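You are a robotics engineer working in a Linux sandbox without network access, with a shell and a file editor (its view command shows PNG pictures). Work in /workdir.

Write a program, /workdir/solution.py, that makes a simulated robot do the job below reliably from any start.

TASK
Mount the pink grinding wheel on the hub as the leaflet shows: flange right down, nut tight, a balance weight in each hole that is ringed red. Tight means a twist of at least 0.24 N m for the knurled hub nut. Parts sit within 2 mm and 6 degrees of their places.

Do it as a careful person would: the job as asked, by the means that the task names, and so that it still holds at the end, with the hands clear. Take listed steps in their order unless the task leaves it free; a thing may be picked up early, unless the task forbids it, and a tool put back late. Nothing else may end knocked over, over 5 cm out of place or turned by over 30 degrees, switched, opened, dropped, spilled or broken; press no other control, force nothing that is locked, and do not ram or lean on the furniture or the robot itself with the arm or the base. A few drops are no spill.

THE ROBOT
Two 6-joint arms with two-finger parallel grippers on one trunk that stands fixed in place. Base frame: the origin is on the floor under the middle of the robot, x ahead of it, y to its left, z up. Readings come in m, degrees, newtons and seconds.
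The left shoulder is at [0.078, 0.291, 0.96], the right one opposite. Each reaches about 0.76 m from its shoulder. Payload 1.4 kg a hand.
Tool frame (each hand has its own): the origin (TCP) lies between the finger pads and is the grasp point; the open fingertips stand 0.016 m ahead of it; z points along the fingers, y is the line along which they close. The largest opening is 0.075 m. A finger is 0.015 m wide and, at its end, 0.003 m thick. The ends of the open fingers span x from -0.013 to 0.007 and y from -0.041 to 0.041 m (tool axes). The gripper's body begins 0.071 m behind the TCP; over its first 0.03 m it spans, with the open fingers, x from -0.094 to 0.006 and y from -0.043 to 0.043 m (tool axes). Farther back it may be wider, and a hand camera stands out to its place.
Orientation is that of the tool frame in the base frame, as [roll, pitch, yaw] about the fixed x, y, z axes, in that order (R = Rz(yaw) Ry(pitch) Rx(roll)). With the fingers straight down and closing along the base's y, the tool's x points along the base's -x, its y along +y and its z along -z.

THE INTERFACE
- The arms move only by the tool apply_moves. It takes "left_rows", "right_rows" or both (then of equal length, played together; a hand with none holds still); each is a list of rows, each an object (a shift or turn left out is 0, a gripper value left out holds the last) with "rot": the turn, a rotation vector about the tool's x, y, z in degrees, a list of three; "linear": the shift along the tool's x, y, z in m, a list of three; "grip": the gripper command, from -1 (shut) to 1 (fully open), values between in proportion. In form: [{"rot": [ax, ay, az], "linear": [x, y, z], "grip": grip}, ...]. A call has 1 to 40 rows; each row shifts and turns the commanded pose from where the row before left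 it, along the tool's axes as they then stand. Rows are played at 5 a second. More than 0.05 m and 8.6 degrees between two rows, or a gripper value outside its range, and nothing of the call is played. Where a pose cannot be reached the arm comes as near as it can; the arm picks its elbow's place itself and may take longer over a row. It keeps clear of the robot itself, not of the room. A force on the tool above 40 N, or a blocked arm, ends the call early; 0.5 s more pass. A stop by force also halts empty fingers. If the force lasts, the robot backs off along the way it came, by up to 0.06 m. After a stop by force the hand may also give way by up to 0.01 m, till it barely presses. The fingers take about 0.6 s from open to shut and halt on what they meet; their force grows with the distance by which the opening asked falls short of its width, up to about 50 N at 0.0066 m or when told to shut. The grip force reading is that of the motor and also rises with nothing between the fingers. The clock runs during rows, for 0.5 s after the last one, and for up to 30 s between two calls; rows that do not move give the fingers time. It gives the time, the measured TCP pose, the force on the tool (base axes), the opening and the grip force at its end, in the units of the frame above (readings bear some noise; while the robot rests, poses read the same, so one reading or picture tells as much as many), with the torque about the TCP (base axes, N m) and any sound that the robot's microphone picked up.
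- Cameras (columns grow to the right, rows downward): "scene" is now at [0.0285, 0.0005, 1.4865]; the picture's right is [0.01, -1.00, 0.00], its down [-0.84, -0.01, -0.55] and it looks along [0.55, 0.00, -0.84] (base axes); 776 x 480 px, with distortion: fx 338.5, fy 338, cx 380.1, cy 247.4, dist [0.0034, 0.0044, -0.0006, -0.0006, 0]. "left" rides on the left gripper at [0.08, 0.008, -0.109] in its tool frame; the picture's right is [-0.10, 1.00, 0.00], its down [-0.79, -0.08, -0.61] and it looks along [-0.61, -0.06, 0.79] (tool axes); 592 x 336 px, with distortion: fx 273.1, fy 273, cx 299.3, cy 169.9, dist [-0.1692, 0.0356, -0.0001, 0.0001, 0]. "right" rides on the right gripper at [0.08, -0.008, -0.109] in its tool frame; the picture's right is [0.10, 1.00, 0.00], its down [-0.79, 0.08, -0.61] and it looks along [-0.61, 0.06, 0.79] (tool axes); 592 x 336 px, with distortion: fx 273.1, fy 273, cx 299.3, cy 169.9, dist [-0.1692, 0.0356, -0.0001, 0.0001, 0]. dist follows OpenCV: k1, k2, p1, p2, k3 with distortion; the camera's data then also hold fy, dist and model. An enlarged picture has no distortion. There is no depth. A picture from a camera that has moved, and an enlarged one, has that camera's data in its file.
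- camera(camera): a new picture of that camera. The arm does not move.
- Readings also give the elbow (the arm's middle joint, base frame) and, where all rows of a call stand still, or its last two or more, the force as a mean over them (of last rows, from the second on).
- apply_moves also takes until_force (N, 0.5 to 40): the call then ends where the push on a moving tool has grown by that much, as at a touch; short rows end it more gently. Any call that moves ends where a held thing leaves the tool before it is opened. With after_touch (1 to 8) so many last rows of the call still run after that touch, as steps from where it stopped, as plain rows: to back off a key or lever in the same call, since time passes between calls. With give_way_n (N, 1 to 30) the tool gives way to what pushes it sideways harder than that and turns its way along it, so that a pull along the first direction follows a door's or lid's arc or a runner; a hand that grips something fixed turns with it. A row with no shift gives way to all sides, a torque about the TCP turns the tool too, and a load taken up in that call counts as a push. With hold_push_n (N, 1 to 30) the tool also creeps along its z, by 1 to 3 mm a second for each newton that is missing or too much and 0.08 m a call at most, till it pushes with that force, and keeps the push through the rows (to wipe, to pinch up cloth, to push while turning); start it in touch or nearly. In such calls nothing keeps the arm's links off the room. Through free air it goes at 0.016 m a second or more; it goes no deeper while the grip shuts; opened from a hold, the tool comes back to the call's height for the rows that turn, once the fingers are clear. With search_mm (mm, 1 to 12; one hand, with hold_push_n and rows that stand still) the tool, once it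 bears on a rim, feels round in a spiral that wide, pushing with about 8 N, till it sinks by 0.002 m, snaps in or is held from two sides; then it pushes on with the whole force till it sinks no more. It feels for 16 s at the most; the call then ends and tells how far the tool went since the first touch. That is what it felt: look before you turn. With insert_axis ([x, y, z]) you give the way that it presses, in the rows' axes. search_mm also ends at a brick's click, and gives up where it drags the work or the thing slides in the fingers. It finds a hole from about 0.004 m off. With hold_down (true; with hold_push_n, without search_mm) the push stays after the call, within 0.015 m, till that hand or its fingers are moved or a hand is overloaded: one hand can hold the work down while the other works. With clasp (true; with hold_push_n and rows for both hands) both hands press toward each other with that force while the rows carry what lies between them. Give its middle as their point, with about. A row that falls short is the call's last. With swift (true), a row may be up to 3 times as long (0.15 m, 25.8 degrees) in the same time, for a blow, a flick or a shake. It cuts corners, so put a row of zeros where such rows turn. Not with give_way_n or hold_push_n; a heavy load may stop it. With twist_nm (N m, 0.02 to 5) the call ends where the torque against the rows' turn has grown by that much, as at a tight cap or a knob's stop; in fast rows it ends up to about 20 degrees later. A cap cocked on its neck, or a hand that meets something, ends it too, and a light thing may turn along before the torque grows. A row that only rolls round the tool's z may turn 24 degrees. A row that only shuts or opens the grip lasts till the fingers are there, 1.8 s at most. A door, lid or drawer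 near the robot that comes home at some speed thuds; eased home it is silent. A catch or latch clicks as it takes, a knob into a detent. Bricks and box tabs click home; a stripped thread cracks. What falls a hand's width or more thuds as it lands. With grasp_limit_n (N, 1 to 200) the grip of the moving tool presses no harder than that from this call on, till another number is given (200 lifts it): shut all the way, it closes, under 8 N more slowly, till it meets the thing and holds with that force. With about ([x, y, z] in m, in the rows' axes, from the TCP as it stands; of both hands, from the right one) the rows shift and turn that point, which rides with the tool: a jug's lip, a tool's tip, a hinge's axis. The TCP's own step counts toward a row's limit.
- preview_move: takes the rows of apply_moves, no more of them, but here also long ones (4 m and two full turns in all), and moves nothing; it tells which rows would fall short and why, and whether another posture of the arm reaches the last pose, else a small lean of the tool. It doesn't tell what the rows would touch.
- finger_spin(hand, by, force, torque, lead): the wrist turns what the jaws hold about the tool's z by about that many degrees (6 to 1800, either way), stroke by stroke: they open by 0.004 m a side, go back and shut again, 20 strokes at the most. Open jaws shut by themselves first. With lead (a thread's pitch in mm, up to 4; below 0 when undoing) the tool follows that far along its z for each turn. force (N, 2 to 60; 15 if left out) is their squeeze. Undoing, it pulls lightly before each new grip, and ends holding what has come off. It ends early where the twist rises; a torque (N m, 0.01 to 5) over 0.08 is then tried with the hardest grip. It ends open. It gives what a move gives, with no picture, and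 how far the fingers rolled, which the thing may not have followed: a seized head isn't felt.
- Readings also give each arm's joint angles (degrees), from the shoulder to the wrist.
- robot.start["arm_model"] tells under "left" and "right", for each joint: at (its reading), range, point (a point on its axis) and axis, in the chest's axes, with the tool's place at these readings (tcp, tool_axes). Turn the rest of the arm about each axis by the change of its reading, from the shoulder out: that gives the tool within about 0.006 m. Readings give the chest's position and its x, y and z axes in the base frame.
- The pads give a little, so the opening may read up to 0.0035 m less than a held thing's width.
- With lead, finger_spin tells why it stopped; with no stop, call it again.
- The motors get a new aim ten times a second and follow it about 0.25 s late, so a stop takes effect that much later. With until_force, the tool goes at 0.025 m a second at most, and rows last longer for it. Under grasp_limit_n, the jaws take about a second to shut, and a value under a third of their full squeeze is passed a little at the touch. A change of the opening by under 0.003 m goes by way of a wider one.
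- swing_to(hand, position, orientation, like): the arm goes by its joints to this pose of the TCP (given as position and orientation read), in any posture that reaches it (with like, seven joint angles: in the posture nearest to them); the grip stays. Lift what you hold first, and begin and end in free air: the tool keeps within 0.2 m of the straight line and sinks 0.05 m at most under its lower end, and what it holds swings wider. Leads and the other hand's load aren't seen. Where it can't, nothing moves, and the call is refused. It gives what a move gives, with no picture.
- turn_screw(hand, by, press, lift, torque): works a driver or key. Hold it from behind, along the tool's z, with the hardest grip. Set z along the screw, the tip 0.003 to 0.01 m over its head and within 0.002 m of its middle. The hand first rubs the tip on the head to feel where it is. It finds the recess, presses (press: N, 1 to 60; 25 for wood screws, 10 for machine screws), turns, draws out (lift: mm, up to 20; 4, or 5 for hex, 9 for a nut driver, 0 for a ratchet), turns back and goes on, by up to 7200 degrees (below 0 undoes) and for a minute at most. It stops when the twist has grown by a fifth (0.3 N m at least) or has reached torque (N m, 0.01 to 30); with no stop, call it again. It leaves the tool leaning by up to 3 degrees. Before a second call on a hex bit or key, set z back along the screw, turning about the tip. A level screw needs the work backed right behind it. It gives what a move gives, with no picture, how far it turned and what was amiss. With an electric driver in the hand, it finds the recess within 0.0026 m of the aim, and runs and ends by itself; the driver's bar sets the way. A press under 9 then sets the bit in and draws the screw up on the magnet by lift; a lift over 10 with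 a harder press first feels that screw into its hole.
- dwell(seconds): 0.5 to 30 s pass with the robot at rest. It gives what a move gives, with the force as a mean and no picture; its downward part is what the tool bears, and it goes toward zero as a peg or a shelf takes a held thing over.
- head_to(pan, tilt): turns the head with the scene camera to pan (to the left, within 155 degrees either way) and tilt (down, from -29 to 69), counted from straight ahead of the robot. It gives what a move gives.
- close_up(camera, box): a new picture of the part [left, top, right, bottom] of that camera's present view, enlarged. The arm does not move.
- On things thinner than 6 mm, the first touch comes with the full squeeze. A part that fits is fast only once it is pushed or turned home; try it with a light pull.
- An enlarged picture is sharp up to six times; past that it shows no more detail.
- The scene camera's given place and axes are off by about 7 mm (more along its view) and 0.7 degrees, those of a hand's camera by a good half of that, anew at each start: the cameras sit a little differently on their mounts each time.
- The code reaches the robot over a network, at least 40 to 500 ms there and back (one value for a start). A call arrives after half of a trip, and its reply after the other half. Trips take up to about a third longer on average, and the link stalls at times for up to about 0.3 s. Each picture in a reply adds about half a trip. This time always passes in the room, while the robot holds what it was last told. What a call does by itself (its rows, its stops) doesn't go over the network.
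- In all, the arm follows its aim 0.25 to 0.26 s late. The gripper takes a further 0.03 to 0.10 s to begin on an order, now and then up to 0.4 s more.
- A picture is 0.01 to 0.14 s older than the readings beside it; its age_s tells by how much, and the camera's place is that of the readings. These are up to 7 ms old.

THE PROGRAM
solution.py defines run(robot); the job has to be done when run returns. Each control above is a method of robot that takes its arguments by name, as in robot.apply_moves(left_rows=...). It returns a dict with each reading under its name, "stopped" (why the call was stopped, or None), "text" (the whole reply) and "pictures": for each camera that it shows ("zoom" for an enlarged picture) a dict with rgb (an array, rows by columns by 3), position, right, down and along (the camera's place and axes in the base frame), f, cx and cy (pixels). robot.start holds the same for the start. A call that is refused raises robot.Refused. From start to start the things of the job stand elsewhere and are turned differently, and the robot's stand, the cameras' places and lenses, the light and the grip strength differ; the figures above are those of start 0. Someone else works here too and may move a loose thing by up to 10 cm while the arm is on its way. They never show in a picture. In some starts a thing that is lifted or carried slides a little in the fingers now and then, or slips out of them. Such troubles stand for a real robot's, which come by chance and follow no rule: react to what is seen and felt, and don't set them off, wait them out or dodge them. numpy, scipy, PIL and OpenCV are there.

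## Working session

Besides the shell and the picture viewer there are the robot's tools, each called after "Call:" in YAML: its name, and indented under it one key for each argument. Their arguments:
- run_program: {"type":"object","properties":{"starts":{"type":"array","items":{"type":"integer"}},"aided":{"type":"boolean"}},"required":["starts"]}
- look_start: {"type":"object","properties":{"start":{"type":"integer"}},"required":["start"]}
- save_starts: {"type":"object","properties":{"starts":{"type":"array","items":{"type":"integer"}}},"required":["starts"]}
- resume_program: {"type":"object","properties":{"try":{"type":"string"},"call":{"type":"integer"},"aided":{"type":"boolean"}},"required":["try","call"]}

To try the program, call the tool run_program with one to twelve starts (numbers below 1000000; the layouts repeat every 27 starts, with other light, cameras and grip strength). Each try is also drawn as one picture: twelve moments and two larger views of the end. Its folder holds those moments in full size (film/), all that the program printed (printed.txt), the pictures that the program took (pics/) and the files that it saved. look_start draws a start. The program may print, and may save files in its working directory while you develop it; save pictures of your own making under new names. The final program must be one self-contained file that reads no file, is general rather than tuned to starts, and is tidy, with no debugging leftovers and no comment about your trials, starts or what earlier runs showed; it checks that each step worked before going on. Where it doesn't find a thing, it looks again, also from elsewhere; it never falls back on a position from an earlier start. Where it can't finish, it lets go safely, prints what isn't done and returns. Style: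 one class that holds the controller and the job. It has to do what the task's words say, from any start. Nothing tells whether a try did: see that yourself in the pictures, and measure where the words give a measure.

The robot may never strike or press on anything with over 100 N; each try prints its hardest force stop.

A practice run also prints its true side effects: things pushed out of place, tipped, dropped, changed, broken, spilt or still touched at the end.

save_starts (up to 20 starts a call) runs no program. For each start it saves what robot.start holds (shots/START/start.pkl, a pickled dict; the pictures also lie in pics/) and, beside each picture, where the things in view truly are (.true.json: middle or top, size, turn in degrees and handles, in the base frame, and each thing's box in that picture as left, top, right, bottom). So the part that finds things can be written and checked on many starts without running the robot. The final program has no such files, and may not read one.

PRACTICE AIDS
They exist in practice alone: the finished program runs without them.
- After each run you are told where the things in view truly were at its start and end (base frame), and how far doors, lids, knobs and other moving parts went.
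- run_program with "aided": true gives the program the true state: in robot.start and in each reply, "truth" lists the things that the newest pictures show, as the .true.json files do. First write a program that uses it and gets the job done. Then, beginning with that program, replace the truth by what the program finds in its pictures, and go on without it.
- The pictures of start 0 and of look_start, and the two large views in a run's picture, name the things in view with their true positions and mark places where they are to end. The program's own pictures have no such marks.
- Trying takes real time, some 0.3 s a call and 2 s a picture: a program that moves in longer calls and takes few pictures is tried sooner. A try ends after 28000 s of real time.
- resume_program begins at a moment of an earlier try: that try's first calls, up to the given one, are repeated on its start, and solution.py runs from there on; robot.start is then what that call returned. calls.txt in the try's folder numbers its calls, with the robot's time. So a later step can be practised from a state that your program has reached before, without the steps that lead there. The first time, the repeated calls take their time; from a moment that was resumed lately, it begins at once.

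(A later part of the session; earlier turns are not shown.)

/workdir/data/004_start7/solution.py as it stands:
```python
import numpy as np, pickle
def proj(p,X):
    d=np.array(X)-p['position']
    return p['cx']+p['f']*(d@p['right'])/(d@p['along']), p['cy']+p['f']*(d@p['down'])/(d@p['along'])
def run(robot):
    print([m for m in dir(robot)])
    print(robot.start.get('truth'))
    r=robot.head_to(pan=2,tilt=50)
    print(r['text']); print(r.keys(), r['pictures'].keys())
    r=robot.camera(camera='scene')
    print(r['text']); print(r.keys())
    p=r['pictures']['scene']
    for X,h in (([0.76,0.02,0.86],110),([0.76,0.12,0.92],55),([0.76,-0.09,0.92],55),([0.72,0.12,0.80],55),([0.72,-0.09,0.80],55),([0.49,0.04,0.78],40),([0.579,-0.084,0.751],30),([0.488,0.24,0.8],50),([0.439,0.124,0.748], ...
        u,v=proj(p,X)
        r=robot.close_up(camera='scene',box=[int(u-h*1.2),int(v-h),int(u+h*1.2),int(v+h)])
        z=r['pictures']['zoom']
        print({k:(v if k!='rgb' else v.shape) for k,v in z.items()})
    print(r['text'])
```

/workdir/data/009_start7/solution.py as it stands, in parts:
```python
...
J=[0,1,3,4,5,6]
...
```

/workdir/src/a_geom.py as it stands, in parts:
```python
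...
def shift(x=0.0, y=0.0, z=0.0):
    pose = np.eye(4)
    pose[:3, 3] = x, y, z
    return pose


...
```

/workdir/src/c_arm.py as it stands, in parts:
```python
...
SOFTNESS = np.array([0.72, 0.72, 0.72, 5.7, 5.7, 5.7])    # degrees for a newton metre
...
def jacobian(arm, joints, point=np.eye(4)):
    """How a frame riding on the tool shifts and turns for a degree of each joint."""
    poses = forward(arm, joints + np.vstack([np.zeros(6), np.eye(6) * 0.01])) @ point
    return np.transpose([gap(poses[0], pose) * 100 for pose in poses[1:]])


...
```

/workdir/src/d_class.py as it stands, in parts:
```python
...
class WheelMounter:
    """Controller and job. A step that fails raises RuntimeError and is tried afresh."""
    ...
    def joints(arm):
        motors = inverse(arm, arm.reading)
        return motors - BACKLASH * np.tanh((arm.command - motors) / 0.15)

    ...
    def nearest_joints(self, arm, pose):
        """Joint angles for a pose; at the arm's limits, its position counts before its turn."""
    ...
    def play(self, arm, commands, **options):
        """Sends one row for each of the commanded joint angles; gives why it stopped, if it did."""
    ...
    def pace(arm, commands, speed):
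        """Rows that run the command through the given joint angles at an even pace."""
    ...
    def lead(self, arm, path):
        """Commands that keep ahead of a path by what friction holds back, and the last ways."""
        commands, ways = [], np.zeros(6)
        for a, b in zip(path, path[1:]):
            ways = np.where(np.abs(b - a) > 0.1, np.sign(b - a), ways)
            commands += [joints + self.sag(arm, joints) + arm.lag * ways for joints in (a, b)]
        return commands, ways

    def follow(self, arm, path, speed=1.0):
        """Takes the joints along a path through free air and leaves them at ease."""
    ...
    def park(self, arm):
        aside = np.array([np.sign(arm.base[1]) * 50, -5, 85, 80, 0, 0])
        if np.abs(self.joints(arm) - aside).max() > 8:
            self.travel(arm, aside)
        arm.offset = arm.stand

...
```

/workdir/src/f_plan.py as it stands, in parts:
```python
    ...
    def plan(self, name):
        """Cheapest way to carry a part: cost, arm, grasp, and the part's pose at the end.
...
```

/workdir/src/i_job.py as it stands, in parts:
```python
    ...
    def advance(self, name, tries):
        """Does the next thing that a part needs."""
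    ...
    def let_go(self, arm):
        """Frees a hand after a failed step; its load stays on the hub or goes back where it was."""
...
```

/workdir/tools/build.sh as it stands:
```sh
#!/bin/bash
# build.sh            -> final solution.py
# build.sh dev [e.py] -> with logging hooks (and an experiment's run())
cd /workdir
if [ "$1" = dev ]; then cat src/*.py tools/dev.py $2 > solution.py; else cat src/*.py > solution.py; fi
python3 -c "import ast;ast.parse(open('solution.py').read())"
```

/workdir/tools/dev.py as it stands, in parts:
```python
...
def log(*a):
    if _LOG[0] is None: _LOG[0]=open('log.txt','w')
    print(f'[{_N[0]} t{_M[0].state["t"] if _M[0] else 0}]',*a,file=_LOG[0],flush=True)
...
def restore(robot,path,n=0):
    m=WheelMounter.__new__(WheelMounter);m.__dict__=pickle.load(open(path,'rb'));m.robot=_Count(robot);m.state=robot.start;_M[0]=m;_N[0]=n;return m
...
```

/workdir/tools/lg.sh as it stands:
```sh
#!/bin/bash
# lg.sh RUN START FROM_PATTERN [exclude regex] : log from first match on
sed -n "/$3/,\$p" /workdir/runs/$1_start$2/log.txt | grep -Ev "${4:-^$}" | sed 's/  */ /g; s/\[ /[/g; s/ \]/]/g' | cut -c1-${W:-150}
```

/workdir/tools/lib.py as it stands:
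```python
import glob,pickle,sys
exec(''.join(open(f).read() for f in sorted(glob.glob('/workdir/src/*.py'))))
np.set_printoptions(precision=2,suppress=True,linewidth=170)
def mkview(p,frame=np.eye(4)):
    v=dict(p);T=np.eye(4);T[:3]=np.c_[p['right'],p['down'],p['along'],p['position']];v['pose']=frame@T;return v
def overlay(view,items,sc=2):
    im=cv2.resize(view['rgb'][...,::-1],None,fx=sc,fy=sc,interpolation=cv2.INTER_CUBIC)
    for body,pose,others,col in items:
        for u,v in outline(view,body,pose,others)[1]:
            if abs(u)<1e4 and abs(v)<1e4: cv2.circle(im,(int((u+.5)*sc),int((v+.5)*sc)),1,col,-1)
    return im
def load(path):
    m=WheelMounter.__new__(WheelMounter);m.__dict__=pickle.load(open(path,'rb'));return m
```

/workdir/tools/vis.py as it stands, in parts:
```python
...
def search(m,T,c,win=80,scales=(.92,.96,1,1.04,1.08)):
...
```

Call:
run_program:
  starts: [29,35,31,47,49,51,52,53,44,48,30,39]

```text
start 29: the program ran to its end; ended at 1661 s after 1202 calls; force stops 1, the hardest at 40 N; side effects: none; picture: runs/042_start29/film.png
truly, at the start (base frame, m): pink grinding wheel middle [0.46, 0.215, 0.814], turned -103.0 degrees; wheel flange middle [0.678, 0.025, 0.751], turned -43.0 degrees; balance weight middle [0.444, -0.148, 0.751], turned 89.0 degrees; balance weight middle [0.562, -0.193, 0.751], turned 48.0 degrees; knurled hub nut middle [0.441, -0.007, 0.748], turned 57.0 degrees; small beech block middle [0.492, -0.11, 0.751], turned -90.0 degrees; wheel cradle middle [0.46, 0.215, 0.762], turned -103.0 degrees
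truly, at the end (base frame, m): pink grinding wheel middle [0.552, 0.1, 0.81], turned 126.0 degrees; wheel flange middle [0.552, 0.1, 0.829], turned -89.0 degrees; balance weight middle [0.551, 0.131, 0.832], turned 39.0 degrees; balance weight middle [0.574, 0.079, 0.832], turned 95.0 degrees; knurled hub nut middle [0.552, 0.1, 0.848], turned 46.0 degrees
While mounting the first weight: the first weight does not go on.
While mounting the first weight: the first weight does not go on.
Done: wheel, flange, nut and both weights are mounted.

start 35: the program ran to its end; ended at 1065 s after 714 calls; force stops 0; side effects: none; picture: runs/042_start35/film.png
truly, at the start (base frame, m): pink grinding wheel middle [0.508, 0.186, 0.814], turned -109.0 degrees; wheel flange middle [0.615, -0.057, 0.751], turned 117.0 degrees; balance weight middle [0.415, -0.136, 0.751], turned -158.0 degrees; balance weight middle [0.518, -0.234, 0.751], turned 179.0 degrees; knurled hub nut middle [0.475, -0.122, 0.748], turned 109.0 degrees; small beech block middle [0.442, -0.21, 0.751], turned -90.0 degrees; wheel cradle middle [0.508, 0.186, 0.762], turned -109.0 degrees
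truly, at the end (base frame, m): pink grinding wheel middle [0.502, 0.0, 0.81], turned -91.0 degrees; wheel flange middle [0.502, 0.0, 0.829], turned -87.0 degrees; balance weight middle [0.5, 0.03, 0.832], turned -177.0 degrees; balance weight middle [0.525, -0.02, 0.832], turned -162.0 degrees; knurled hub nut middle [0.502, 0.0, 0.848], turned 56.0 degrees
While mounting the second weight: the second weight is not where it was.
Done: wheel, flange, nut and both weights are mounted.

start 31: the program ran to its end; ended at 245 s after 148 calls; force stops 22, the hardest at 40 N; side effects: wheel flange is still touched; picture: runs/042_start31/film.png
truly, at the start (base frame, m): pink grinding wheel middle [0.414, 0.164, 0.814], turned -63.0 degrees; wheel flange middle [0.55, -0.066, 0.751], turned -21.0 degrees; balance weight middle [0.386, -0.036, 0.751], turned 40.0 degrees; balance weight middle [0.376, -0.179, 0.751], turned -165.0 degrees; knurled hub nut middle [0.362, 0.021, 0.748], turned -31.0 degrees; wheel cradle middle [0.414, 0.164, 0.762], turned -63.0 degrees; small beech block middle [0.442, -0.16, 0.751], turned -90.0 degrees
truly, at the end (base frame, m): pink grinding wheel middle [0.502, 0.05, 0.81], turned 17.0 degrees; wheel flange middle [0.464, 0.016, 0.833], turned -92.0 degrees; balance weight middle [0.386, -0.036, 0.751], turned 40.0 degrees; balance weight middle [0.376, -0.179, 0.751], turned -165.0 degrees; knurled hub nut middle [0.362, 0.021, 0.748], turned -31.0 degrees; wheel cradle middle [0.414, 0.164, 0.762], turned -63.0 degrees; small beech block middle [0.442, -0.16, 0.751], turned -90.0 degrees; leaflet middle [0.731, 0.01, 0.873], turned -86.0 degrees
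While mounting the flange: the right arm was stopped in row 6 (right hand): the force on the tool passed its limit at 40 N (the readings are from after the stop); the commanded pose is now the measured one.
While mounting the flange: the right arm was stopped in row 9 (right hand): the force on the tool passed its limit at 40 N (the readings are from after the stop); the commanded pose is now the measured one.
While mounting the flange: the right arm was stopped in row 8 (right hand): the force on the tool passed its limit at 40 N (the readings are from after the stop); the commanded pose is now the measured one.
While mounting the flange: the right arm was stopped in row 12 (right hand): the force on the tool passed its limit at 40 N (the readings are from after the stop); the commanded pose is now the measured one.
While mounting the flange: the right arm was stopped in row 8 (right hand): the force on the tool passed its limit at 40 N (the readings are from after the stop); the commanded pose is now the measured one.
While mounting the flange: the right arm was stopped in row 8 (right hand): the force on the tool passed its limit at 40 N (the readings are from after the stop); the commanded pose is now the measured one.
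While mounting the flange: the right arm was stopped in row 9 (right hand): the force on the tool passed its limit at 40 N (the readings are from after the stop); the commanded pose is now the measured one.
While mounting the flange: the right arm was stopped in row 9 (right hand): the force on the tool passed its limit at 40 N (the readings are from after the stop); the commanded pose is now the measured one.
While mounting the flange: the right arm was stopped in row 10 (right hand): the force on the tool passed its limit at 40 N (the readings are from after the stop); the commanded pose is now the measured one.
While mounting the flange: the right arm was stopped in row 8 (right hand): the force on the tool passed its limit at 40 N (the readings are from after the stop); the commanded pose is now the measured one.
Not mounted: flange, nut, first weight, second weight

start 47: the program ran to its end; ended at 939 s after 539 calls; force stops 0; side effects: none; picture: runs/042_start47/film.png
truly, at the start (base frame, m): pink grinding wheel middle [0.405, 0.193, 0.814], turned -98.0 degrees; wheel flange middle [0.537, -0.095, 0.751], turned 130.0 degrees; balance weight middle [0.442, -0.084, 0.751], turned 130.0 degrees; balance weight middle [0.343, -0.153, 0.751], turned 61.0 degrees; knurled hub nut middle [0.37, 0.028, 0.748], turned 177.0 degrees; wheel cradle middle [0.405, 0.193, 0.762], turned -98.0 degrees; small beech block middle [0.442, -0.16, 0.751], turned -90.0 degrees
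truly, at the end (base frame, m): pink grinding wheel middle [0.502, 0.05, 0.81], turned -67.0 degrees; wheel flange middle [0.502, 0.05, 0.829], turned -90.0 degrees; balance weight middle [0.502, 0.081, 0.832], turned 100.0 degrees; balance weight middle [0.524, 0.029, 0.832], turned 90.0 degrees; knurled hub nut middle [0.502, 0.05, 0.848], turned 153.0 degrees
Done: wheel, flange, nut and both weights are mounted.

start 49: the program ran to its end; ended at 866 s after 473 calls; force stops 0; side effects: none; picture: runs/042_start49/film.png
truly, at the start (base frame, m): pink grinding wheel middle [0.526, 0.368, 0.814], turned -71.0 degrees; wheel flange middle [0.561, 0.007, 0.751], turned -85.0 degrees; balance weight middle [0.354, -0.057, 0.751], turned 1.0 degrees; balance weight middle [0.354, -0.091, 0.751], turned -35.0 degrees; knurled hub nut middle [0.375, 0.169, 0.748], turned 138.0 degrees; small beech block middle [0.442, -0.06, 0.751], turned -90.0 degrees; wheel cradle middle [0.526, 0.368, 0.762], turned -71.0 degrees
truly, at the end (base frame, m): pink grinding wheel middle [0.502, 0.15, 0.81], turned 107.0 degrees; wheel flange middle [0.502, 0.15, 0.829], turned -89.0 degrees; balance weight middle [0.502, 0.181, 0.832], turned -28.0 degrees; balance weight middle [0.524, 0.129, 0.832], turned 3.0 degrees; knurled hub nut middle [0.502, 0.15, 0.848], turned 111.0 degrees
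Done: wheel, flange, nut and both weights are mounted.

start 51: the program ran to its end; ended at 1353 s after 1051 calls; force stops 0; side effects: none; picture: runs/042_start51/film.png
truly, at the start (base frame, m): pink grinding wheel middle [0.482, 0.25, 0.814], turned -128.0 degrees; wheel flange middle [0.61, -0.052, 0.751], turned 63.0 degrees; balance weight middle [0.394, -0.102, 0.751], turned -173.0 degrees; balance weight middle [0.431, -0.206, 0.751], turned 54.0 degrees; knurled hub nut middle [0.437, -0.024, 0.748], turned -134.0 degrees; wheel cradle middle [0.482, 0.25, 0.762], turned -128.0 degrees; small beech block middle [0.492, -0.11, 0.751], turned -90.0 degrees
truly, at the end (base frame, m): pink grinding wheel middle [0.552, 0.1, 0.81], turned 113.0 degrees; wheel flange middle [0.552, 0.1, 0.829], turned -90.0 degrees; balance weight middle [0.552, 0.131, 0.832], turned 156.0 degrees; balance weight middle [0.573, 0.078, 0.832], turned 95.0 degrees; knurled hub nut middle [0.552, 0.1, 0.848], turned -118.0 degrees
While mounting the wheel: the wheel slipped out of the fingers.
While mounting the flange: the flange slipped out of the fingers.
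Done: wheel, flange, nut and both weights are mounted.

start 52: the program ran to its end; ended at 788 s after 581 calls; force stops 0; side effects: none; picture: runs/042_start52/film.png
truly, at the start (base frame, m): pink grinding wheel middle [0.519, 0.188, 0.814], turned -109.0 degrees; wheel flange middle [0.601, -0.052, 0.751], turned -85.0 degrees; balance weight middle [0.382, -0.121, 0.751], turned 51.0 degrees; balance weight middle [0.501, -0.189, 0.751], turned 75.0 degrees; knurled hub nut middle [0.447, -0.056, 0.748], turned -43.0 degrees; small beech block middle [0.442, -0.16, 0.751], turned -90.0 degrees; wheel cradle middle [0.519, 0.188, 0.762], turned -109.0 degrees
truly, at the end (base frame, m): pink grinding wheel middle [0.502, 0.05, 0.81], turned -81.0 degrees; wheel flange middle [0.502, 0.05, 0.829], turned -90.0 degrees; balance weight middle [0.502, 0.081, 0.832], turned 21.0 degrees; balance weight middle [0.524, 0.029, 0.832], turned 98.0 degrees; knurled hub nut middle [0.502, 0.05, 0.848], turned -73.0 degrees
Done: wheel, flange, nut and both weights are mounted.

start 53: the program ran to its end; ended at 3340 s after 2849 calls; force stops 0; side effects: none; picture: runs/042_start53/film.png
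truly, at the start (base frame, m): pink grinding wheel middle [0.412, 0.234, 0.814], turned -100.0 degrees; wheel flange middle [0.606, -0.024, 0.751], turned -9.0 degrees; balance weight middle [0.456, -0.044, 0.751], turned 53.0 degrees; balance weight middle [0.404, -0.109, 0.751], turned -25.0 degrees; knurled hub nut middle [0.421, 0.035, 0.748], turned 109.0 degrees; wheel cradle middle [0.412, 0.234, 0.762], turned -100.0 degrees; small beech block middle [0.492, -0.11, 0.751], turned -90.0 degrees
truly, at the end (base frame, m): pink grinding wheel middle [0.552, 0.099, 0.81], turned 68.0 degrees; wheel flange middle [0.552, 0.1, 0.829], turned -90.0 degrees; balance weight middle [0.552, 0.13, 0.832], turned 10.0 degrees; balance weight middle [0.562, 0.072, 0.839], turned -1.0 degrees; knurled hub nut middle [0.552, 0.1, 0.848], turned 53.0 degrees
While mounting the wheel: the wheel does not go on.
While mounting the wheel: the wheel does not go on.
While mounting the wheel: the wheel does not go on.
While mounting the second weight: the second weight is not where it was.
While mounting the second weight: the right hand does not get into place.
While mounting the second weight: the right hand does not get into place.
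While mounting the second weight: the right hand does not get into place.
While mounting the second weight: the right hand does not get into place.
While mounting the second weight: the right hand does not get into place.
While mounting the second weight: the right hand does not get into place.
While mounting the second weight: the second weight is not where it was.
Not mounted: second weight

start 44: the program ran to its end; ended at 820 s after 574 calls; force stops 0; side effects: none; picture: runs/042_start44/film.png
truly, at the start (base frame, m): pink grinding wheel middle [0.568, 0.292, 0.814], turned -99.0 degrees; wheel flange middle [0.611, 0.071, 0.751], turned 52.0 degrees; balance weight middle [0.36, -0.04, 0.751], turned 88.0 degrees; balance weight middle [0.392, -0.061, 0.751], turned -75.0 degrees; knurled hub nut middle [0.501, -0.038, 0.748], turned -153.0 degrees; small beech block middle [0.442, -0.06, 0.751], turned -90.0 degrees; wheel cradle middle [0.568, 0.292, 0.762], turned -99.0 degrees
truly, at the end (base frame, m): pink grinding wheel middle [0.502, 0.15, 0.81], turned -78.0 degrees; wheel flange middle [0.502, 0.15, 0.829], turned -90.0 degrees; balance weight middle [0.524, 0.129, 0.832], turned 118.0 degrees; balance weight middle [0.502, 0.181, 0.832], turned -135.0 degrees; knurled hub nut middle [0.502, 0.15, 0.848], turned 176.0 degrees
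Done: wheel, flange, nut and both weights are mounted.

start 48: the program ran to its end; ended at 841 s after 611 calls; force stops 0; side effects: none; picture: runs/042_start48/film.png
truly, at the start (base frame, m): pink grinding wheel middle [0.461, 0.319, 0.814], turned -98.0 degrees; wheel flange middle [0.63, 0.003, 0.751], turned 175.0 degrees; balance weight middle [0.471, -0.022, 0.766], turned -85.0 degrees; balance weight middle [0.533, -0.187, 0.751], turned -96.0 degrees; knurled hub nut middle [0.407, -0.018, 0.748], turned -31.0 degrees; small beech block middle [0.473, -0.044, 0.751], turned -85.0 degrees; wheel cradle middle [0.461, 0.319, 0.762], turned -98.0 degrees
truly, at the end (base frame, m): pink grinding wheel middle [0.502, 0.1, 0.81], turned 111.0 degrees; wheel flange middle [0.502, 0.1, 0.829], turned -89.0 degrees; balance weight middle [0.501, 0.131, 0.832], turned -134.0 degrees; balance weight middle [0.524, 0.079, 0.832], turned -50.0 degrees; knurled hub nut middle [0.502, 0.1, 0.848], turned -60.0 degrees; wheel cradle middle [0.463, 0.319, 0.762], turned -98.0 degrees
While mounting the wheel: the wheel slipped out of the fingers.
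Done: wheel, flange, nut and both weights are mounted.

start 30: the program ran to its end; ended at 600 s after 369 calls; force stops 4, the hardest at 40 N; side effects: none; picture: runs/042_start30/film.png
truly, at the start (base frame, m): pink grinding wheel middle [0.438, 0.369, 0.814], turned -112.0 degrees; wheel flange middle [0.492, -0.018, 0.751], turned -120.0 degrees; balance weight middle [0.405, 0.004, 0.751], turned 131.0 degrees; balance weight middle [0.475, -0.126, 0.751], turned 36.0 degrees; knurled hub nut middle [0.267, 0.153, 0.748], turned -83.0 degrees; wheel cradle middle [0.438, 0.369, 0.762], turned -112.0 degrees; leaflet middle [0.669, 0.239, 0.873], turned -91.0 degrees; small beech block middle [0.392, -0.06, 0.751], turned -90.0 degrees
truly, at the end (base frame, m): pink grinding wheel middle [0.452, 0.15, 0.813], turned -170.0 degrees; wheel flange middle [0.492, -0.018, 0.751], turned -120.0 degrees; balance weight middle [0.405, 0.004, 0.751], turned 131.0 degrees; balance weight middle [0.475, -0.126, 0.751], turned 36.0 degrees; knurled hub nut middle [0.267, 0.153, 0.748], turned -83.0 degrees; wheel cradle middle [0.439, 0.369, 0.762], turned -112.0 degrees
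While mounting the wheel: the right arm was stopped in row 17 (right hand): the force on the tool passed its limit at 40 N (the readings are from after the stop); the commanded pose is now the measured one.
While mounting the wheel: the right arm was stopped in row 16 (right hand): the arm was blocked; the commanded pose is now the measured one.
While mounting the wheel: the right arm was stopped in row 15 (right hand): the arm was blocked; the commanded pose is now the measured one.
While mounting the wheel: the right arm was stopped in row 17 (right hand): the arm was blocked; the commanded pose is now the measured one.
While mounting the wheel: the right arm was stopped in row 12 (right hand): the force on the tool passed its limit at 40 N (the readings are from after the stop); the commanded pose is now the measured one.
Not mounted: wheel, flange, nut, first weight, second weight

start 39: the program ran to its end; ended at 1056 s after 807 calls; force stops 0; side effects: none; picture: runs/042_start39/film.png
truly, at the start (base frame, m): pink grinding wheel middle [0.561, 0.197, 0.814], turned -106.0 degrees; wheel flange middle [0.542, -0.151, 0.751], turned 163.0 degrees; balance weight middle [0.336, -0.059, 0.751], turned 176.0 degrees; balance weight middle [0.42, -0.224, 0.751], turned 115.0 degrees; knurled hub nut middle [0.329, -0.037, 0.748], turned -75.0 degrees; small beech block middle [0.442, -0.16, 0.751], turned -90.0 degrees; wheel cradle middle [0.561, 0.197, 0.762], turned -106.0 degrees
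truly, at the end (base frame, m): pink grinding wheel middle [0.502, 0.05, 0.81], turned -93.0 degrees; wheel flange middle [0.502, 0.05, 0.829], turned -90.0 degrees; balance weight middle [0.502, 0.081, 0.832], turned 143.0 degrees; balance weight middle [0.523, 0.028, 0.832], turned 117.0 degrees; knurled hub nut middle [0.502, 0.05, 0.848], turned -73.0 degrees
Done: wheel, flange, nut and both weights are mounted.
```

```bash
cd /workdir; cp -r src backup/src_042; python3 tools/sm.py 042 30 31 | sed "s/(#\([0-9]*\) 'stopped[^)]*)[^)]*)/(stop \1)/g" | cut -c1-220 | head -30; W=170 tools/lg.sh 042 31 "PLAN flange" "tap" | sed -n 1,36p
```

```text
== 042_start30 <wh .18 0.0 -24.8> 
  #30 wh l90 c7.7: s2 | s8 d s17 d W s14 d W R <wh .84 -0.1 6.5> 
  #114 wh r90 c9.3: s1 s1 (stop 125) (stop 127) 
  #128 !! the right arm was stopped in row 17 (right hand): the force on the tool passed its limit at 40 N (the readings are from after the stop); the commanded pose is now the measured one R <wh .83 0.3 8.2> 
  #141 wh r90 c3.5: s2 s2 | (stop 156) (stop 158) 
  #159 !! the right arm was stopped in row 16 (right hand): the arm was blocked; the commanded pose is now the measured one R <wh .82 1.0 10.9> 
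  #172 wh r90 c3.1: s1 s1 | s8 d s8 d W R <wh .83 0.3 5.5> 
  #225 wh r90 c4.0: s1 s1 | (stop 238) (stop 240) 
  #241 !! the right arm was stopped in row 15 (right hand): the arm was blocked; the commanded pose is now the measured one R <wh .84 0.6 7.2> 
  #254 wh r90 c3.4: s4 | (stop 269) (stop 271) 
  #272 !! the right arm was stopped in row 17 (right hand): the arm was blocked; the commanded pose is now the measured one R <wh .84 0.8 9.4> 
  #285 wh r90 c3.2: s2 s1 (stop 297) (stop 299) 
  #300 !! the right arm was stopped in row 12 (right hand): the force on the tool passed its limit at 40 N (the readings are from after the stop); the commanded pose is now the measured one R <wh .84 1.1 11.1> 
  #313 wh r90 c3.1: s1 s1 | s5 d s14 d W R <wh .84 0.2 4.4>
== 042_start31 <wh .21 1.2 -26.1> 
  #34 wh l90 c2.3: s1 | s8 d s11 d W R <wh .79 0.2 0.6> 
  #89 fl r25 c1.9: s1 s5 | (stop 105) (stop 107) 
  #108 !! the right arm was stopped in row 6 (right hand): the force on the tool passed its limit at 40 N (the readings are from after the stop); the commanded pose is now the measured one (stop 109) (stop 111) 
  #112 !! the right arm was stopped in row 9 (right hand): the force on the tool passed its limit at 40 N (the readings are from after the stop); the commanded pose is now the measured one (stop 113) (stop 115) 
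  #116 !! the right arm was stopped in row 8 (right hand): the force on the tool passed its limit at 40 N (the readings are from after the stop); the commanded pose is now the measured one (stop 117) (stop 119) 
  #120 !! the right arm was stopped in row 12 (right hand): the force on the tool passed its limit at 40 N (the readings are from after the stop); the commanded pose is now the measured one (stop 121) (stop 123) 
  #124 !! the right arm was stopped in row 8 (right hand): the force on the tool passed its limit at 40 N (the readings are from after the stop); the commanded pose is now the measured one (stop 125) (stop 127) 
  #128 !! the right arm was stopped in row 8 (right hand): the force on the tool passed its limit at 40 N (the readings are from after the stop); the commanded pose is now the measured one (stop 129) (stop 131) 
  #132 !! the right arm was stopped in row 9 (right hand): the force on the tool passed its limit at 40 N (the readings are from after the stop); the commanded pose is now the measured one (stop 133) (stop 135) 
  #136 !! the right arm was stopped in row 9 (right hand): the force on the tool passed its limit at 40 N (the readings are from after the stop); the commanded pose is now the measured one (stop 137) (stop 139) 
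  #140 !! the right arm was stopped in row 10 (right hand): the force on the tool passed its limit at 40 N (the readings are from after the stop); the commanded pose is now the measured one (stop 141) (stop 143) 
  #144 !! the right arm was stopped in row 8 (right hand): the force on the tool passed its limit at 40 N (the readings are from after the stop); the commanded pose is now the measured one (stop 145) (stop 147)
[89 t139.1] PLAN flange 1.9 right lean 25 [26. 56. 68. 29. -16. -46.] [44. 55. 51. 43. 18. 36.] [482.37 45.12 796.48]
[89 t139.1] PICK ['right', 'flange', 0.015]
[90 t145.4] grip (0.075,) 0.0748 0.0
[91 t151.5] follow r 2 [25. 48. 68. 36. -17. -48.] err [0.54 -0.49 -0.86 -0.49 -0.52 -0.34] bias [-0.3 0.3 -0.2 0.3 0.3 0.2] lag [0.6 0.9 1.1 1.5 1.4 1.1]
[92 t151.5] fit flange q 0.76 d [-0.9 2.7 -3.3 1.9 -0.1 0.3] at [527.6 -68.9 716.] tilt 1.8
[93 t153.4] grip (0.052,) 0.0522 0.1
[94 t155.8] follow r 1 [25. 50. 71. 32. -16. -47.] err [-0.06 -0.54 0.2 0.09 0.38 0.38] bias [-0.3 0.4 -0.3 0.3 0.1 -0.] lag [0.6 1.1 1. 1.6 1.2 0.9]
[95 t155.8] fit flange q 0.78 d [-1.3 -0.5 -0.5 1.6 -0. 0.3] at [527.2 -72.1 718.9] tilt 1.6
[95 t155.8] settle 1 calls, left [-1.8 0.9 -3.8 0.2 0.2 0.5]
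[96 t158.8] follow r 1 [26. 55. 69. 28. -16. -45.] err [-0.15 -0.25 -0.18 -0.04 -0.05 0.15] bias [-0.2 0.5 -0.2 0.3 0.1 -0.] lag [0.7 1.2 1. 1.5 1.2 0.9]
[97 t158.8] fit flange q 0.76 d [-1.4 0.9 -0.3 1.6 0.1 0.6] at [527. -70.7 719.1] tilt 1.7
[99 t161.6] fit flange q 0.80 d [-0.2 -0.1 0.5 1.5 -0. 0.5] at [528.2 -71.7 719.9] tilt 1.5
[101 t163.8] fit flange q 0.81 d [1.2 -2.4 -0.5 1.6 -0. 0.2] at [529.6 -74. 718.8] tilt 1.6
[101 t163.8] settle 5 calls, left [0.7 -0. 0.5 -0.8 -0.8 0.4]
[102 t165.8] grip (0,) 0.0322 51.2
[103 t168.9] follow r 2 [26. 52. 66. 36. -16. -46.] err [-0.06 1.5 0.03 -1.36 0.3 -0.1] bias [-0.2 -0.3 -0.2 0.9 0.1 -0.] lag [0.7 1.8 1. 2.1 1.2 0.9]
[104 t170.9] follow r 1 [26. 50. 66. 37. -17. -46.] err [-0.1 -0.17 0.26 -0.19 0.25 -0.09] bias [-0.2 -0.2 -0.2 1. 0.1 -0.] lag [0.7 1.8 1. 2.2 1.2 0.9]
[104 t170.9] PLACE ['right']
[105 t170.9] TEXT apply_moves ['stopped in row 25 (right hand): the force on the tool passed its limit at 40 N (the readings are from after the stop); the commanded pose 
[107 t178.1] TEXT apply_moves ['stopped in row 6 (right hand): the force on the tool passed its limit at 40 N (the readings are from after the stop); the commanded pose i
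[108 t181.1] PROBLEM the right arm was stopped in row 6 (right hand): the force on the tool passed its limit at 40 N (the readings are from after the stop); the commanded
[109 t181.1] TEXT apply_moves ['stopped in row 8 (right hand): the force on the tool passed its limit at 40 N (the readings are from after the stop); the commanded pose i
[111 t184.3] TEXT apply_moves ['stopped in row 9 (right hand): the force on the tool passed its limit at 40 N (the readings are from after the stop); the commanded pose i
[112 t187.8] PROBLEM the right arm was stopped in row 9 (right hand): the force on the tool passed its limit at 40 N (the readings are from after the stop); the commanded
[113 t187.8] TEXT apply_moves ['stopped in row 6 (right hand): the force on the tool passed its limit at 40 N (the readings are from after the stop); the commanded pose i
[115 t190.8] TEXT apply_moves ['stopped in row 8 (right hand): the force on the tool passed its limit at 40 N (the readings are from after the stop); the commanded pose i
[116 t194.1] PROBLEM the right arm was stopped in row 8 (right hand): the force on the tool passed its limit at 40 N (the readings are from after the stop); the commanded
[117 t194.1] TEXT apply_moves ['stopped in row 7 (right hand): the force on the tool passed its limit at 40 N (the readings are from after the stop); the commanded pose i
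[119 t197.2] TEXT apply_moves ['stopped in row 12 (right hand): the force on the tool passed its limit at 40 N (the readings are from after the stop); the commanded pose 
[120 t201.3] PROBLEM the right arm was stopped in row 12 (right hand): the force on the tool passed its limit at 40 N (the readings are from after the stop); the commande
[121 t201.3] TEXT apply_moves ['stopped in row 6 (right hand): the force on the tool passed its limit at 40 N (the readings are from after the stop); the commanded pose i
[123 t204.2] TEXT apply_moves ['stopped in row 8 (right hand): the force on the tool passed its limit at 40 N (the readings are from after the stop); the commanded pose i
[124 t207.5] PROBLEM the right arm was stopped in row 8 (right hand): the force on the tool passed its limit at 40 N (the readings are from after the stop); the commanded
[125 t207.5] TEXT apply_moves ['stopped in row 5 (right hand): the force on the tool passed its limit at 40 N (the readings are from after the stop); the commanded pose i
[127 t210.2] TEXT apply_moves ['stopped in row 8 (right hand): the force on the tool passed its limit at 40 N (the readings are from after the stop); the commanded pose i
[128 t213.5] PROBLEM the right arm was stopped in row 8 (right hand): the force on the tool passed its limit at 40 N (the readings are from after the stop); the commanded
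```

View /workdir/runs/042_start31/film.png

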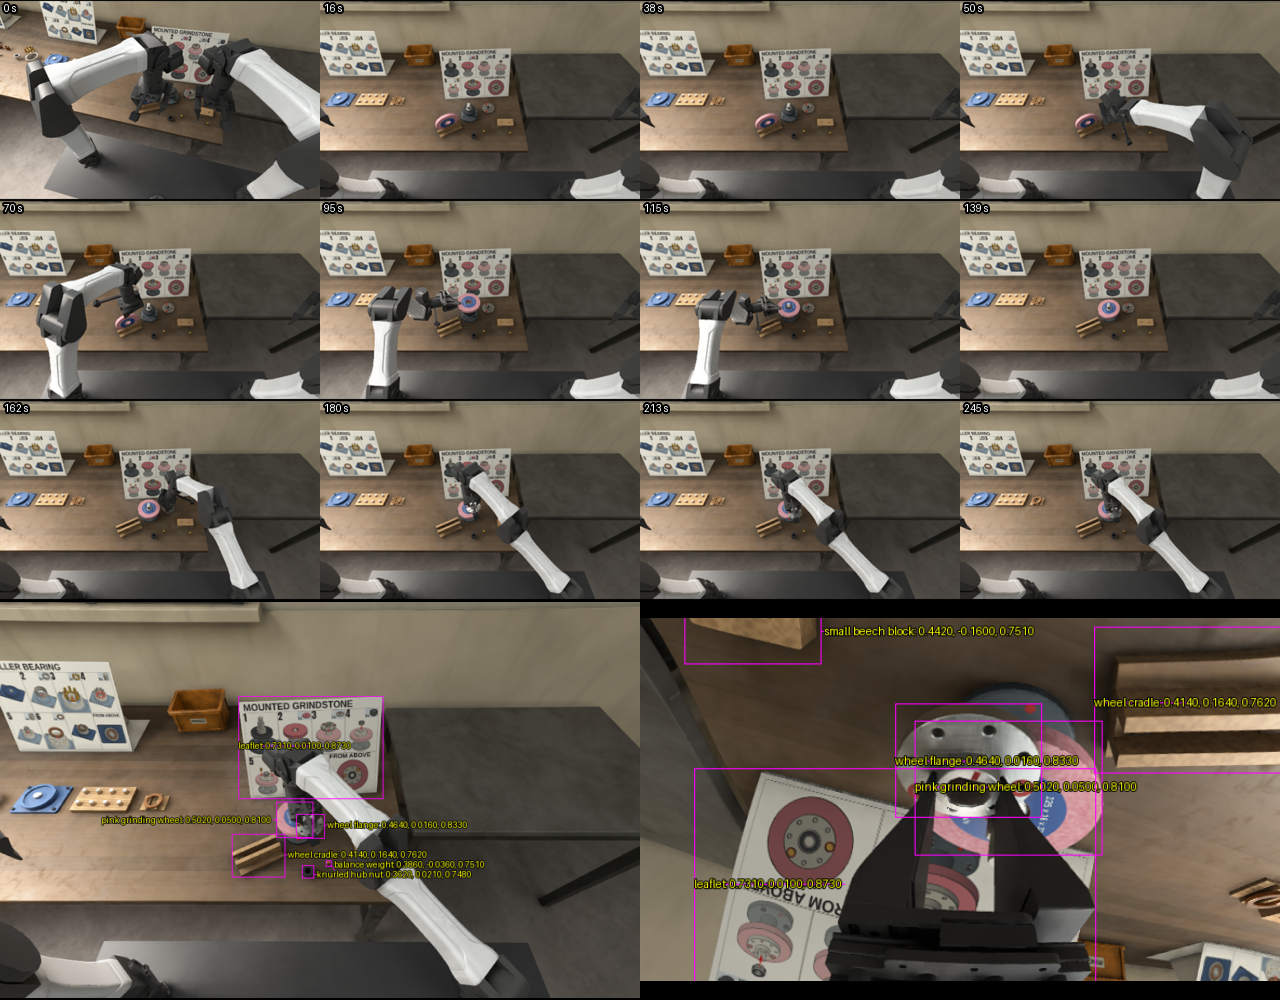

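```bash
cd /workdir; sed -n '104,110p' runs/042_start31/calls.txt | cut -c1-400; ls runs/042_start31/*.pkl; cat > /tmp/t.py <<'E'
exec(open('tools/lib.py').read())
m=load(glob.glob('runs/042_start31/cp*flange.pkl')[0]);c,a,G,E=m.plan('flange');a.held='flange';a.hold=inv(G)
for z in (0,.04,.065,.095):
    q=m.nearest_joints(a,shift(z=z)@E@G);J=np.degrees(jacobian(a,q))
    print(z,q.round(),[norm(np.linalg.solve(J.T,np.eye(6)[j]*(.7,1.8,1.2,2,1.2,1)[j]/SOFTNESS)[:3]).round() for j in range(6)])
E
python3 /tmp/t.py
```

```text
104 170.9 s apply_moves
105 177.1 s apply_moves
106 178.1 s swing_to
107 180.0 s apply_moves
108 181.1 s swing_to
109 183.3 s apply_moves
110 184.3 s swing_to
runs/042_start31/cp0013_wheel.pkl
runs/042_start31/cp0089_flange.pkl
0 [44. 55. 51. 43. 18. 36.] [np.float64(2.0), np.float64(16.0), np.float64(20.0), np.float64(2.0), np.float64(0.0), np.float64(0.0)]
0.04 [44. 54. 44. 51. 18. 36.] [np.float64(2.0), np.float64(19.0), np.float64(25.0), np.float64(3.0), np.float64(0.0), np.float64(0.0)]
0.065 [44. 55. 36. 58. 18. 36.] [np.float64(2.0), np.float64(25.0), np.float64(34.0), np.float64(4.0), np.float64(0.0), np.float64(0.0)]
0.095 [44. 57. 26. 65. 17. 36.] [np.float64(2.0), np.float64(45.0), np.float64(61.0), np.float64(7.0), np.float64(0.0), np.float64(0.0)]
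```

```bash
cd /workdir; cat > /tmp/e.py <<'E'

def run(robot):
    m=WheelMounter(robot);arm=m.arms[1]
    m.park(m.arms[0]);R=[]
    for j3 in (80,60,48,40,32):
        q=np.array([20,92-j3*.9,j3,45,10,10.])
        q[1]=68-j3*.5
        with suppress(RuntimeError): m.follow(arm,q)
        for d in ((0,0,1,0),(0,0,-1,0),(0,1,0,0),(0,-1,0,0),(0,-.5,1,0),(0,.5,-1,0),(0,0,0,1),(0,0,0,-1)):
            a=m.joints(arm);b=a+np.r_[d,0,0]*5
            c,_=m.lead(arm,[a,b]);st=m.play(arm,m.pace(arm,c,.4))
            if st: log('FORCE',j3,d,'STOP');continue
            W=np.r_[m.state['right_wrist_force'],m.state['right_moment']];J=np.degrees(jacobian(arm,m.joints(arm)))
            tau=(arm.command-m.joints(arm))/SOFTNESS
            log('FORCE',j3,d,'F',W[:3].round(),'pred',-np.linalg.solve(J.T,tau)[:3].round(),'tau',tau[1:4].round(1),'est',-(J.T@W)[1:4].round(1))
            R.append((m.joints(arm),tau,W))
    pickle.dump(R,open('f.pkl','wb'))
E
tools/build.sh dev /tmp/e.py
```

```text
(no output)
```

Call:
run_program:
  starts: [31,29]
  aided: true

```text
start 31: the program ran to its end; ended at 96 s after 50 calls; force stops 1, the hardest at 40 N; side effects: none; picture: runs/043_start31/film.png
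truly, at the start (base frame, m): pink grinding wheel middle [0.414, 0.164, 0.814], turned -63.0 degrees; wheel flange middle [0.55, -0.066, 0.751], turned -21.0 degrees; balance weight middle [0.386, -0.036, 0.751], turned 40.0 degrees; balance weight middle [0.376, -0.179, 0.751], turned -165.0 degrees; knurled hub nut middle [0.362, 0.021, 0.748], turned -31.0 degrees; wheel cradle middle [0.414, 0.164, 0.762], turned -63.0 degrees; small beech block middle [0.442, -0.16, 0.751], turned -90.0 degrees
truly, at the end (base frame, m): pink grinding wheel middle [0.414, 0.164, 0.814], turned -63.0 degrees; wheel flange middle [0.55, -0.066, 0.751], turned -21.0 degrees; balance weight middle [0.386, -0.036, 0.751], turned 40.0 degrees; balance weight middle [0.376, -0.179, 0.751], turned -165.0 degrees; knurled hub nut middle [0.362, 0.021, 0.748], turned -31.0 degrees; small beech block middle [0.442, -0.16, 0.751], turned -90.0 degrees; leaflet middle [0.731, 0.01, 0.873], turned -86.0 degrees; wheel cradle middle [0.414, 0.164, 0.762], turned -63.0 degrees

start 29: the program ran to its end; ended at 83 s after 46 calls; force stops 0; side effects: none; picture: runs/043_start29/film.png
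truly, at the start (base frame, m): pink grinding wheel middle [0.46, 0.215, 0.814], turned -103.0 degrees; wheel flange middle [0.678, 0.025, 0.751], turned -43.0 degrees; balance weight middle [0.444, -0.148, 0.751], turned 89.0 degrees; balance weight middle [0.562, -0.193, 0.751], turned 48.0 degrees; knurled hub nut middle [0.441, -0.007, 0.748], turned 57.0 degrees; small beech block middle [0.492, -0.11, 0.751], turned -90.0 degrees; wheel cradle middle [0.46, 0.215, 0.762], turned -103.0 degrees
truly, at the end (base frame, m): pink grinding wheel middle [0.46, 0.215, 0.814], turned -103.0 degrees; wheel flange middle [0.678, 0.025, 0.751], turned -43.0 degrees; balance weight middle [0.444, -0.148, 0.751], turned 89.0 degrees; balance weight middle [0.562, -0.193, 0.751], turned 48.0 degrees; knurled hub nut middle [0.441, -0.007, 0.748], turned 57.0 degrees; small beech block middle [0.492, -0.11, 0.751], turned -90.0 degrees; leaflet middle [0.858, 0.146, 0.873], turned -88.0 degrees
```

```bash
cd /workdir; for s in 31 29; do grep -h FORCE runs/043_start$s/log.txt | cut -d']' -f2- | tr -s ' ' | sed 's/FORCE//; s/\.\]/]/g; s/\. / /g' | grep -v "0, 0, 0, \|^ *80"; done
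```

```text
  60 (0, 0, 1, 0) F [5 1 1] pred [17 7 8] tau [-0.8 1.8 -0.1] est [0.6 1.4 1.1]
  60 (0, 0, -1, 0) F [-8 -2 -3] pred [-12 -5 -5] tau [ 1.2 -0.8 0.1] est [-1.3 -2.6 -2.1]
  60 (0, 1, 0, 0) F [-6 -1 0] pred [-14 -6 -2] tau [ 2.1 -0.5 0 ] est [-0.1 -1.2 -1.2]
  60 (0, -1, 0, 0) F [10 5 2] pred [30 12 11] tau [-3.2 1.7 -0.2] est [0.7 2.6 2.5]
  60 (0, -0.5, 1, 0) F [11 4 1] pred [26 10 8] tau [-3.1 1.5 -0.2] est [0.5 2.8 2.7]
  60 (0, 0.5, -1, 0) F [-10 -3 -4] pred [-22 -8 -8] tau [ 2.2 -1.3 0.2] est [-1.7 -3.2 -2.5]
  48 (0, 0, 1, 0) F [7 3 2] pred [18 7 5] tau [-1.7 0.8 -0.2] est [1.2 2.2 1.8]
  48 (0, 0, -1, 0) F [-10 -3 -3] pred [-14 -5 -4] tau [ 1.9 -0.1 0.1] est [-1.1 -2.5 -2.3]
  48 (0, 1, 0, 0) F [-7 -3 -0] pred [-29 -11 -8] tau [ 2.6 -1.2 0.1] est [-0.2 -1.5 -1.6]
  48 (0, -1, 0, 0) F [8 3 2] pred [19 8 6] tau [-2.3 0.5 -0.2] est [0.5 1.8 1.8]
  48 (0, -0.5, 1, 0) F [10 5 3] pred [18 7 4] tau [-2.7 0.3 -0.2] est [1.5 3.1 2.7]
  48 (0, 0.5, -1, 0) F [-9 -3 -3] pred [-20 -8 -8] tau [ 1.7 -0.9 0.1] est [-1.3 -2.5 -2.1]
  40 (0, 0, 1, 0) F [7 2 2] pred [39 14 15] tau [-2.1 1.9 -0.2] est [1.1 1.9 1.7]
  40 (0, 0, -1, 0) F [-12 -5 -5] pred [-19 -7 -8] tau [ 1.4 -0.5 0.2] est [-2.4 -3.6 -3.2]
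  40 (0, 1, 0, 0) F [1 2 3] pred [-28 -10 -7] tau [ 2.8 -0.4 -0 ] est [1.8 1.3 0.5]
  40 (0, -1, 0, 0) F [ 4 2 -2] pred [75 28 33] tau [-4.8 2.1 -0.3] est [-1.2 -0.1 0.7]
  40 (0, -0.5, 1, 0) F [12 4 4] pred [70 28 32] tau [-4 3 -0.4] est [1.6 3.1 3 ]
  40 (0, 0.5, -1, 0) F [-12 -5 -4] pred [-17 -7 -8] tau [ 0.9 -0.5 0.1] est [-1.6 -3 -3 ]
  32 (0, 0, 1, 0) F [12 4 2] pred [-58 -22 -29] tau [-2.2 -6.3 -0 ] est [1.3 3 2.8]
  32 (0, 0, -1, 0) F [-8 -3 -2] pred [-120 -46 -53] tau [ 3.1 -8.1 0.4] est [-0.9 -2 -1.9]
  32 (0, 1, 0, 0) F [ 1 -0 2] pred [-106 -40 -31] tau [ 3.8 -7.5 0.1] est [1.2 0.8 0.3]
  32 (0, -1, 0, 0) F [ 8 3 -1] pred [-41 -15 -23] tau [-3.2 -5.9 -0.1] est [-0.1 1.4 1.6]
  32 (0, -0.5, 1, 0) F [9 4 0] pred [-30 -11 -15] tau [-2.6 -5.1 -0.1] est [1.1 2.8 2.3]
  32 (0, 0.5, -1, 0) F [-8 -3 -0] pred [-86 -34 -21] tau [ 3.3 -8.1 0.2] est [-1 -2.3 -1.9]
  60 (0, 0, 1, 0) F [2 1 2] pred [3 1 3] tau [ 0.5 0.8 -0 ] est [0.8 1 0.6]
  60 (0, 0, -1, 0) F [-4 -1 -3] pred [-3 -1 -2] tau [-0.1 -0.4 -0 ] est [-1.4 -1.9 -1.3]
  60 (0, 1, 0, 0) F [-3 -2 0] pred [-14 -5 -1] tau [ 2.4 -0.2 -0 ] est [ 0 -0.8 -0.9]
  60 (0, -1, 0, 0) F [6 3 0] pred [10 4 0] tau [-2.5 -0.2 -0 ] est [0.1 1.4 1.4]
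  60 (0, -0.5, 1, 0) F [8 3 2] pred [12 5 2] tau [-2.3 0.3 0 ] est [0.9 2.5 2.1]
  60 (0, 0.5, -1, 0) F [-9 -4 -3] pred [-29 -11 -11] tau [ 2.5 -2.2 -0.1] est [-1.6 -3.1 -2.6]
  48 (0, 0, 1, 0) F [2 1 3] pred [5 2 4] tau [ 0.6 0.9 -0 ] est [1.5 1.5 0.8]
  48 (0, 0, -1, 0) F [-4 -1 -2] pred [-9 -4 -6] tau [-0.1 -1 -0.1] est [-0.8 -1.3 -1.1]
  48 (0, 1, 0, 0) F [-7 -3 -1] pred [-14 -5 -3] tau [ 1.8 -0.3 -0 ] est [-0.7 -1.8 -1.7]
  48 (0, -1, 0, 0) F [ 2 -0 -2] pred [22 8 5] tau [-3.5 -0 -0.1] est [-0.9 -0.3 0.2]
  48 (0, -0.5, 1, 0) F [11 5 3] pred [37 14 11] tau [-3.8 1.6 0 ] est [1.5 3.2 2.9]
  48 (0, 0.5, -1, 0) F [-11 -4 -3] pred [-13 -5 -3] tau [ 1.4 -0.4 -0.2] est [-1.5 -3 -2.8]
  40 (0, 0, 1, 0) F [-1 0 1] pred [18 7 11] tau [ 0.6 1.7 -0 ] est [ 0.5 0.2 -0.1]
  40 (0, 0, -1, 0) F [-6 -2 -3] pred [-12 -5 -8] tau [-0.6 -1.3 -0.1] est [-1.4 -1.9 -1.7]
  40 (0, 1, 0, 0) F [-0 0 1] pred [-12 -5 -1] tau [ 2.3 0.4 -0.1] est [0.7 0.4 0.1]
  40 (0, -1, 0, 0) F [ 3 1 -0] pred [22 9 7] tau [-2.6 0.1 -0.1] est [-0.3 0.3 0.6]
  40 (0, -0.5, 1, 0) F [11 4 3] pred [45 16 17] tau [-3.5 1.6 0 ] est [1.4 2.9 2.7]
  40 (0, 0.5, -1, 0) F [-9 -3 -3] pred [-2 -1 2] tau [ 1.2 0.4 -0.2] est [-1.3 -2.3 -2.3]
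  32 (0, 0, 1, 0) F [2 0 1] pred [15 6 10] tau [0.8 1.4 0 ] est [0.7 0.8 0.7]
  32 (0, 0, -1, 0) F [-5 -2 -2] pred [103 38 59] tau [-1.9 3.2 -0.3] est [-0.7 -1.2 -1.3]
  32 (0, 1, 0, 0) F [-7 -2 -1] pred [60 23 31] tau [ 0.6 2.4 -0.2] est [-0.4 -1.2 -1.5]
  32 (0, -1, 0, 0) F [ 6 1 -0] pred [ 4 1 -3] tau [-2.3 -1.1 0 ] est [-0.7 0.3 0.9]
  32 (0, -0.5, 1, 0) F [11 4 3] pred [108 42 52] tau [-4.1 3.2 0 ] est [1.6 2.7 2.7]
  32 (0, 0.5, -1, 0) F [-6 -3 -1] pred [206 78 112] tau [-1 4.5 -0.5] est [-0.2 -0.9 -1.3]
```

```bash
cd /workdir; cat >> tools/dev.py <<'E'
import re
_play=WheelMounter.play;_take=WheelMounter.take_command;_LAST=[None]
def _p(self,arm,commands,**o):
    _LAST[0]=np.vstack([arm.command,commands]);return _play(self,arm,commands,**o)
def _t(self,arm):
    txt=self.state['text'];r=re.search(r'in row (\d+)',txt)
    if 'torque grew' not in txt:
        k=int(r.group(1)) if r else len(_LAST[0])-1
        log('  STOPPED at',self.joints(arm).round(1),'F',self.state[arm.name+'_wrist_force'],'rows',len(_LAST[0])-1,_LAST[0][max(k-2,0):k+1,1:4].round(1).tolist())
    _take(self,arm)
    if 'torque grew' not in txt: log('  RESYNC at',self.joints(arm).round(1),'cmd',arm.command.round(1),'F',self.state[arm.name+'_wrist_force'])
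WheelMounter.play=_p;WheelMounter.take_command=_t
E
mkdir -p data/cp; cp runs/042_start31/cp0089_flange.pkl data/cp/s31_89.pkl
cat > /tmp/e.py <<'E'

def run(robot):
    m=restore(robot,'/workdir/data/cp/s31_89.pkl',89)
    for k in range(3):
        try:
            if k: m.let_go(m.arms[1])
            else: m.advance('flange',1)
        except RuntimeError as e: log('PROBLEM',e)
E
tools/build.sh dev /tmp/e.py
```

```text
(no output)
```

Call:
resume_program:
  try: "042_start31"
  call: 89

```text
start 31: the program ran to its end; ended at 209 s after 25 calls; force stops 2, the hardest at 40 N; side effects: none; picture: runs/044_start31/film.png
truly, at the start (base frame, m): pink grinding wheel middle [0.414, 0.164, 0.814], turned -63.0 degrees; wheel flange middle [0.55, -0.066, 0.751], turned -21.0 degrees; balance weight middle [0.386, -0.036, 0.751], turned 40.0 degrees; balance weight middle [0.376, -0.179, 0.751], turned -165.0 degrees; knurled hub nut middle [0.362, 0.021, 0.748], turned -31.0 degrees; wheel cradle middle [0.414, 0.164, 0.762], turned -63.0 degrees; small beech block middle [0.442, -0.16, 0.751], turned -90.0 degrees
truly, at the end (base frame, m): pink grinding wheel middle [0.502, 0.05, 0.81], turned 17.0 degrees; wheel flange middle [0.555, -0.064, 0.751], turned -23.0 degrees; balance weight middle [0.386, -0.036, 0.751], turned 40.0 degrees; balance weight middle [0.376, -0.179, 0.751], turned -165.0 degrees; knurled hub nut middle [0.362, 0.021, 0.748], turned -31.0 degrees; small beech block middle [0.442, -0.16, 0.751], turned -90.0 degrees; leaflet middle [0.731, 0.01, 0.873], turned -86.0 degrees; wheel cradle middle [0.414, 0.164, 0.762], turned -63.0 degrees
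```

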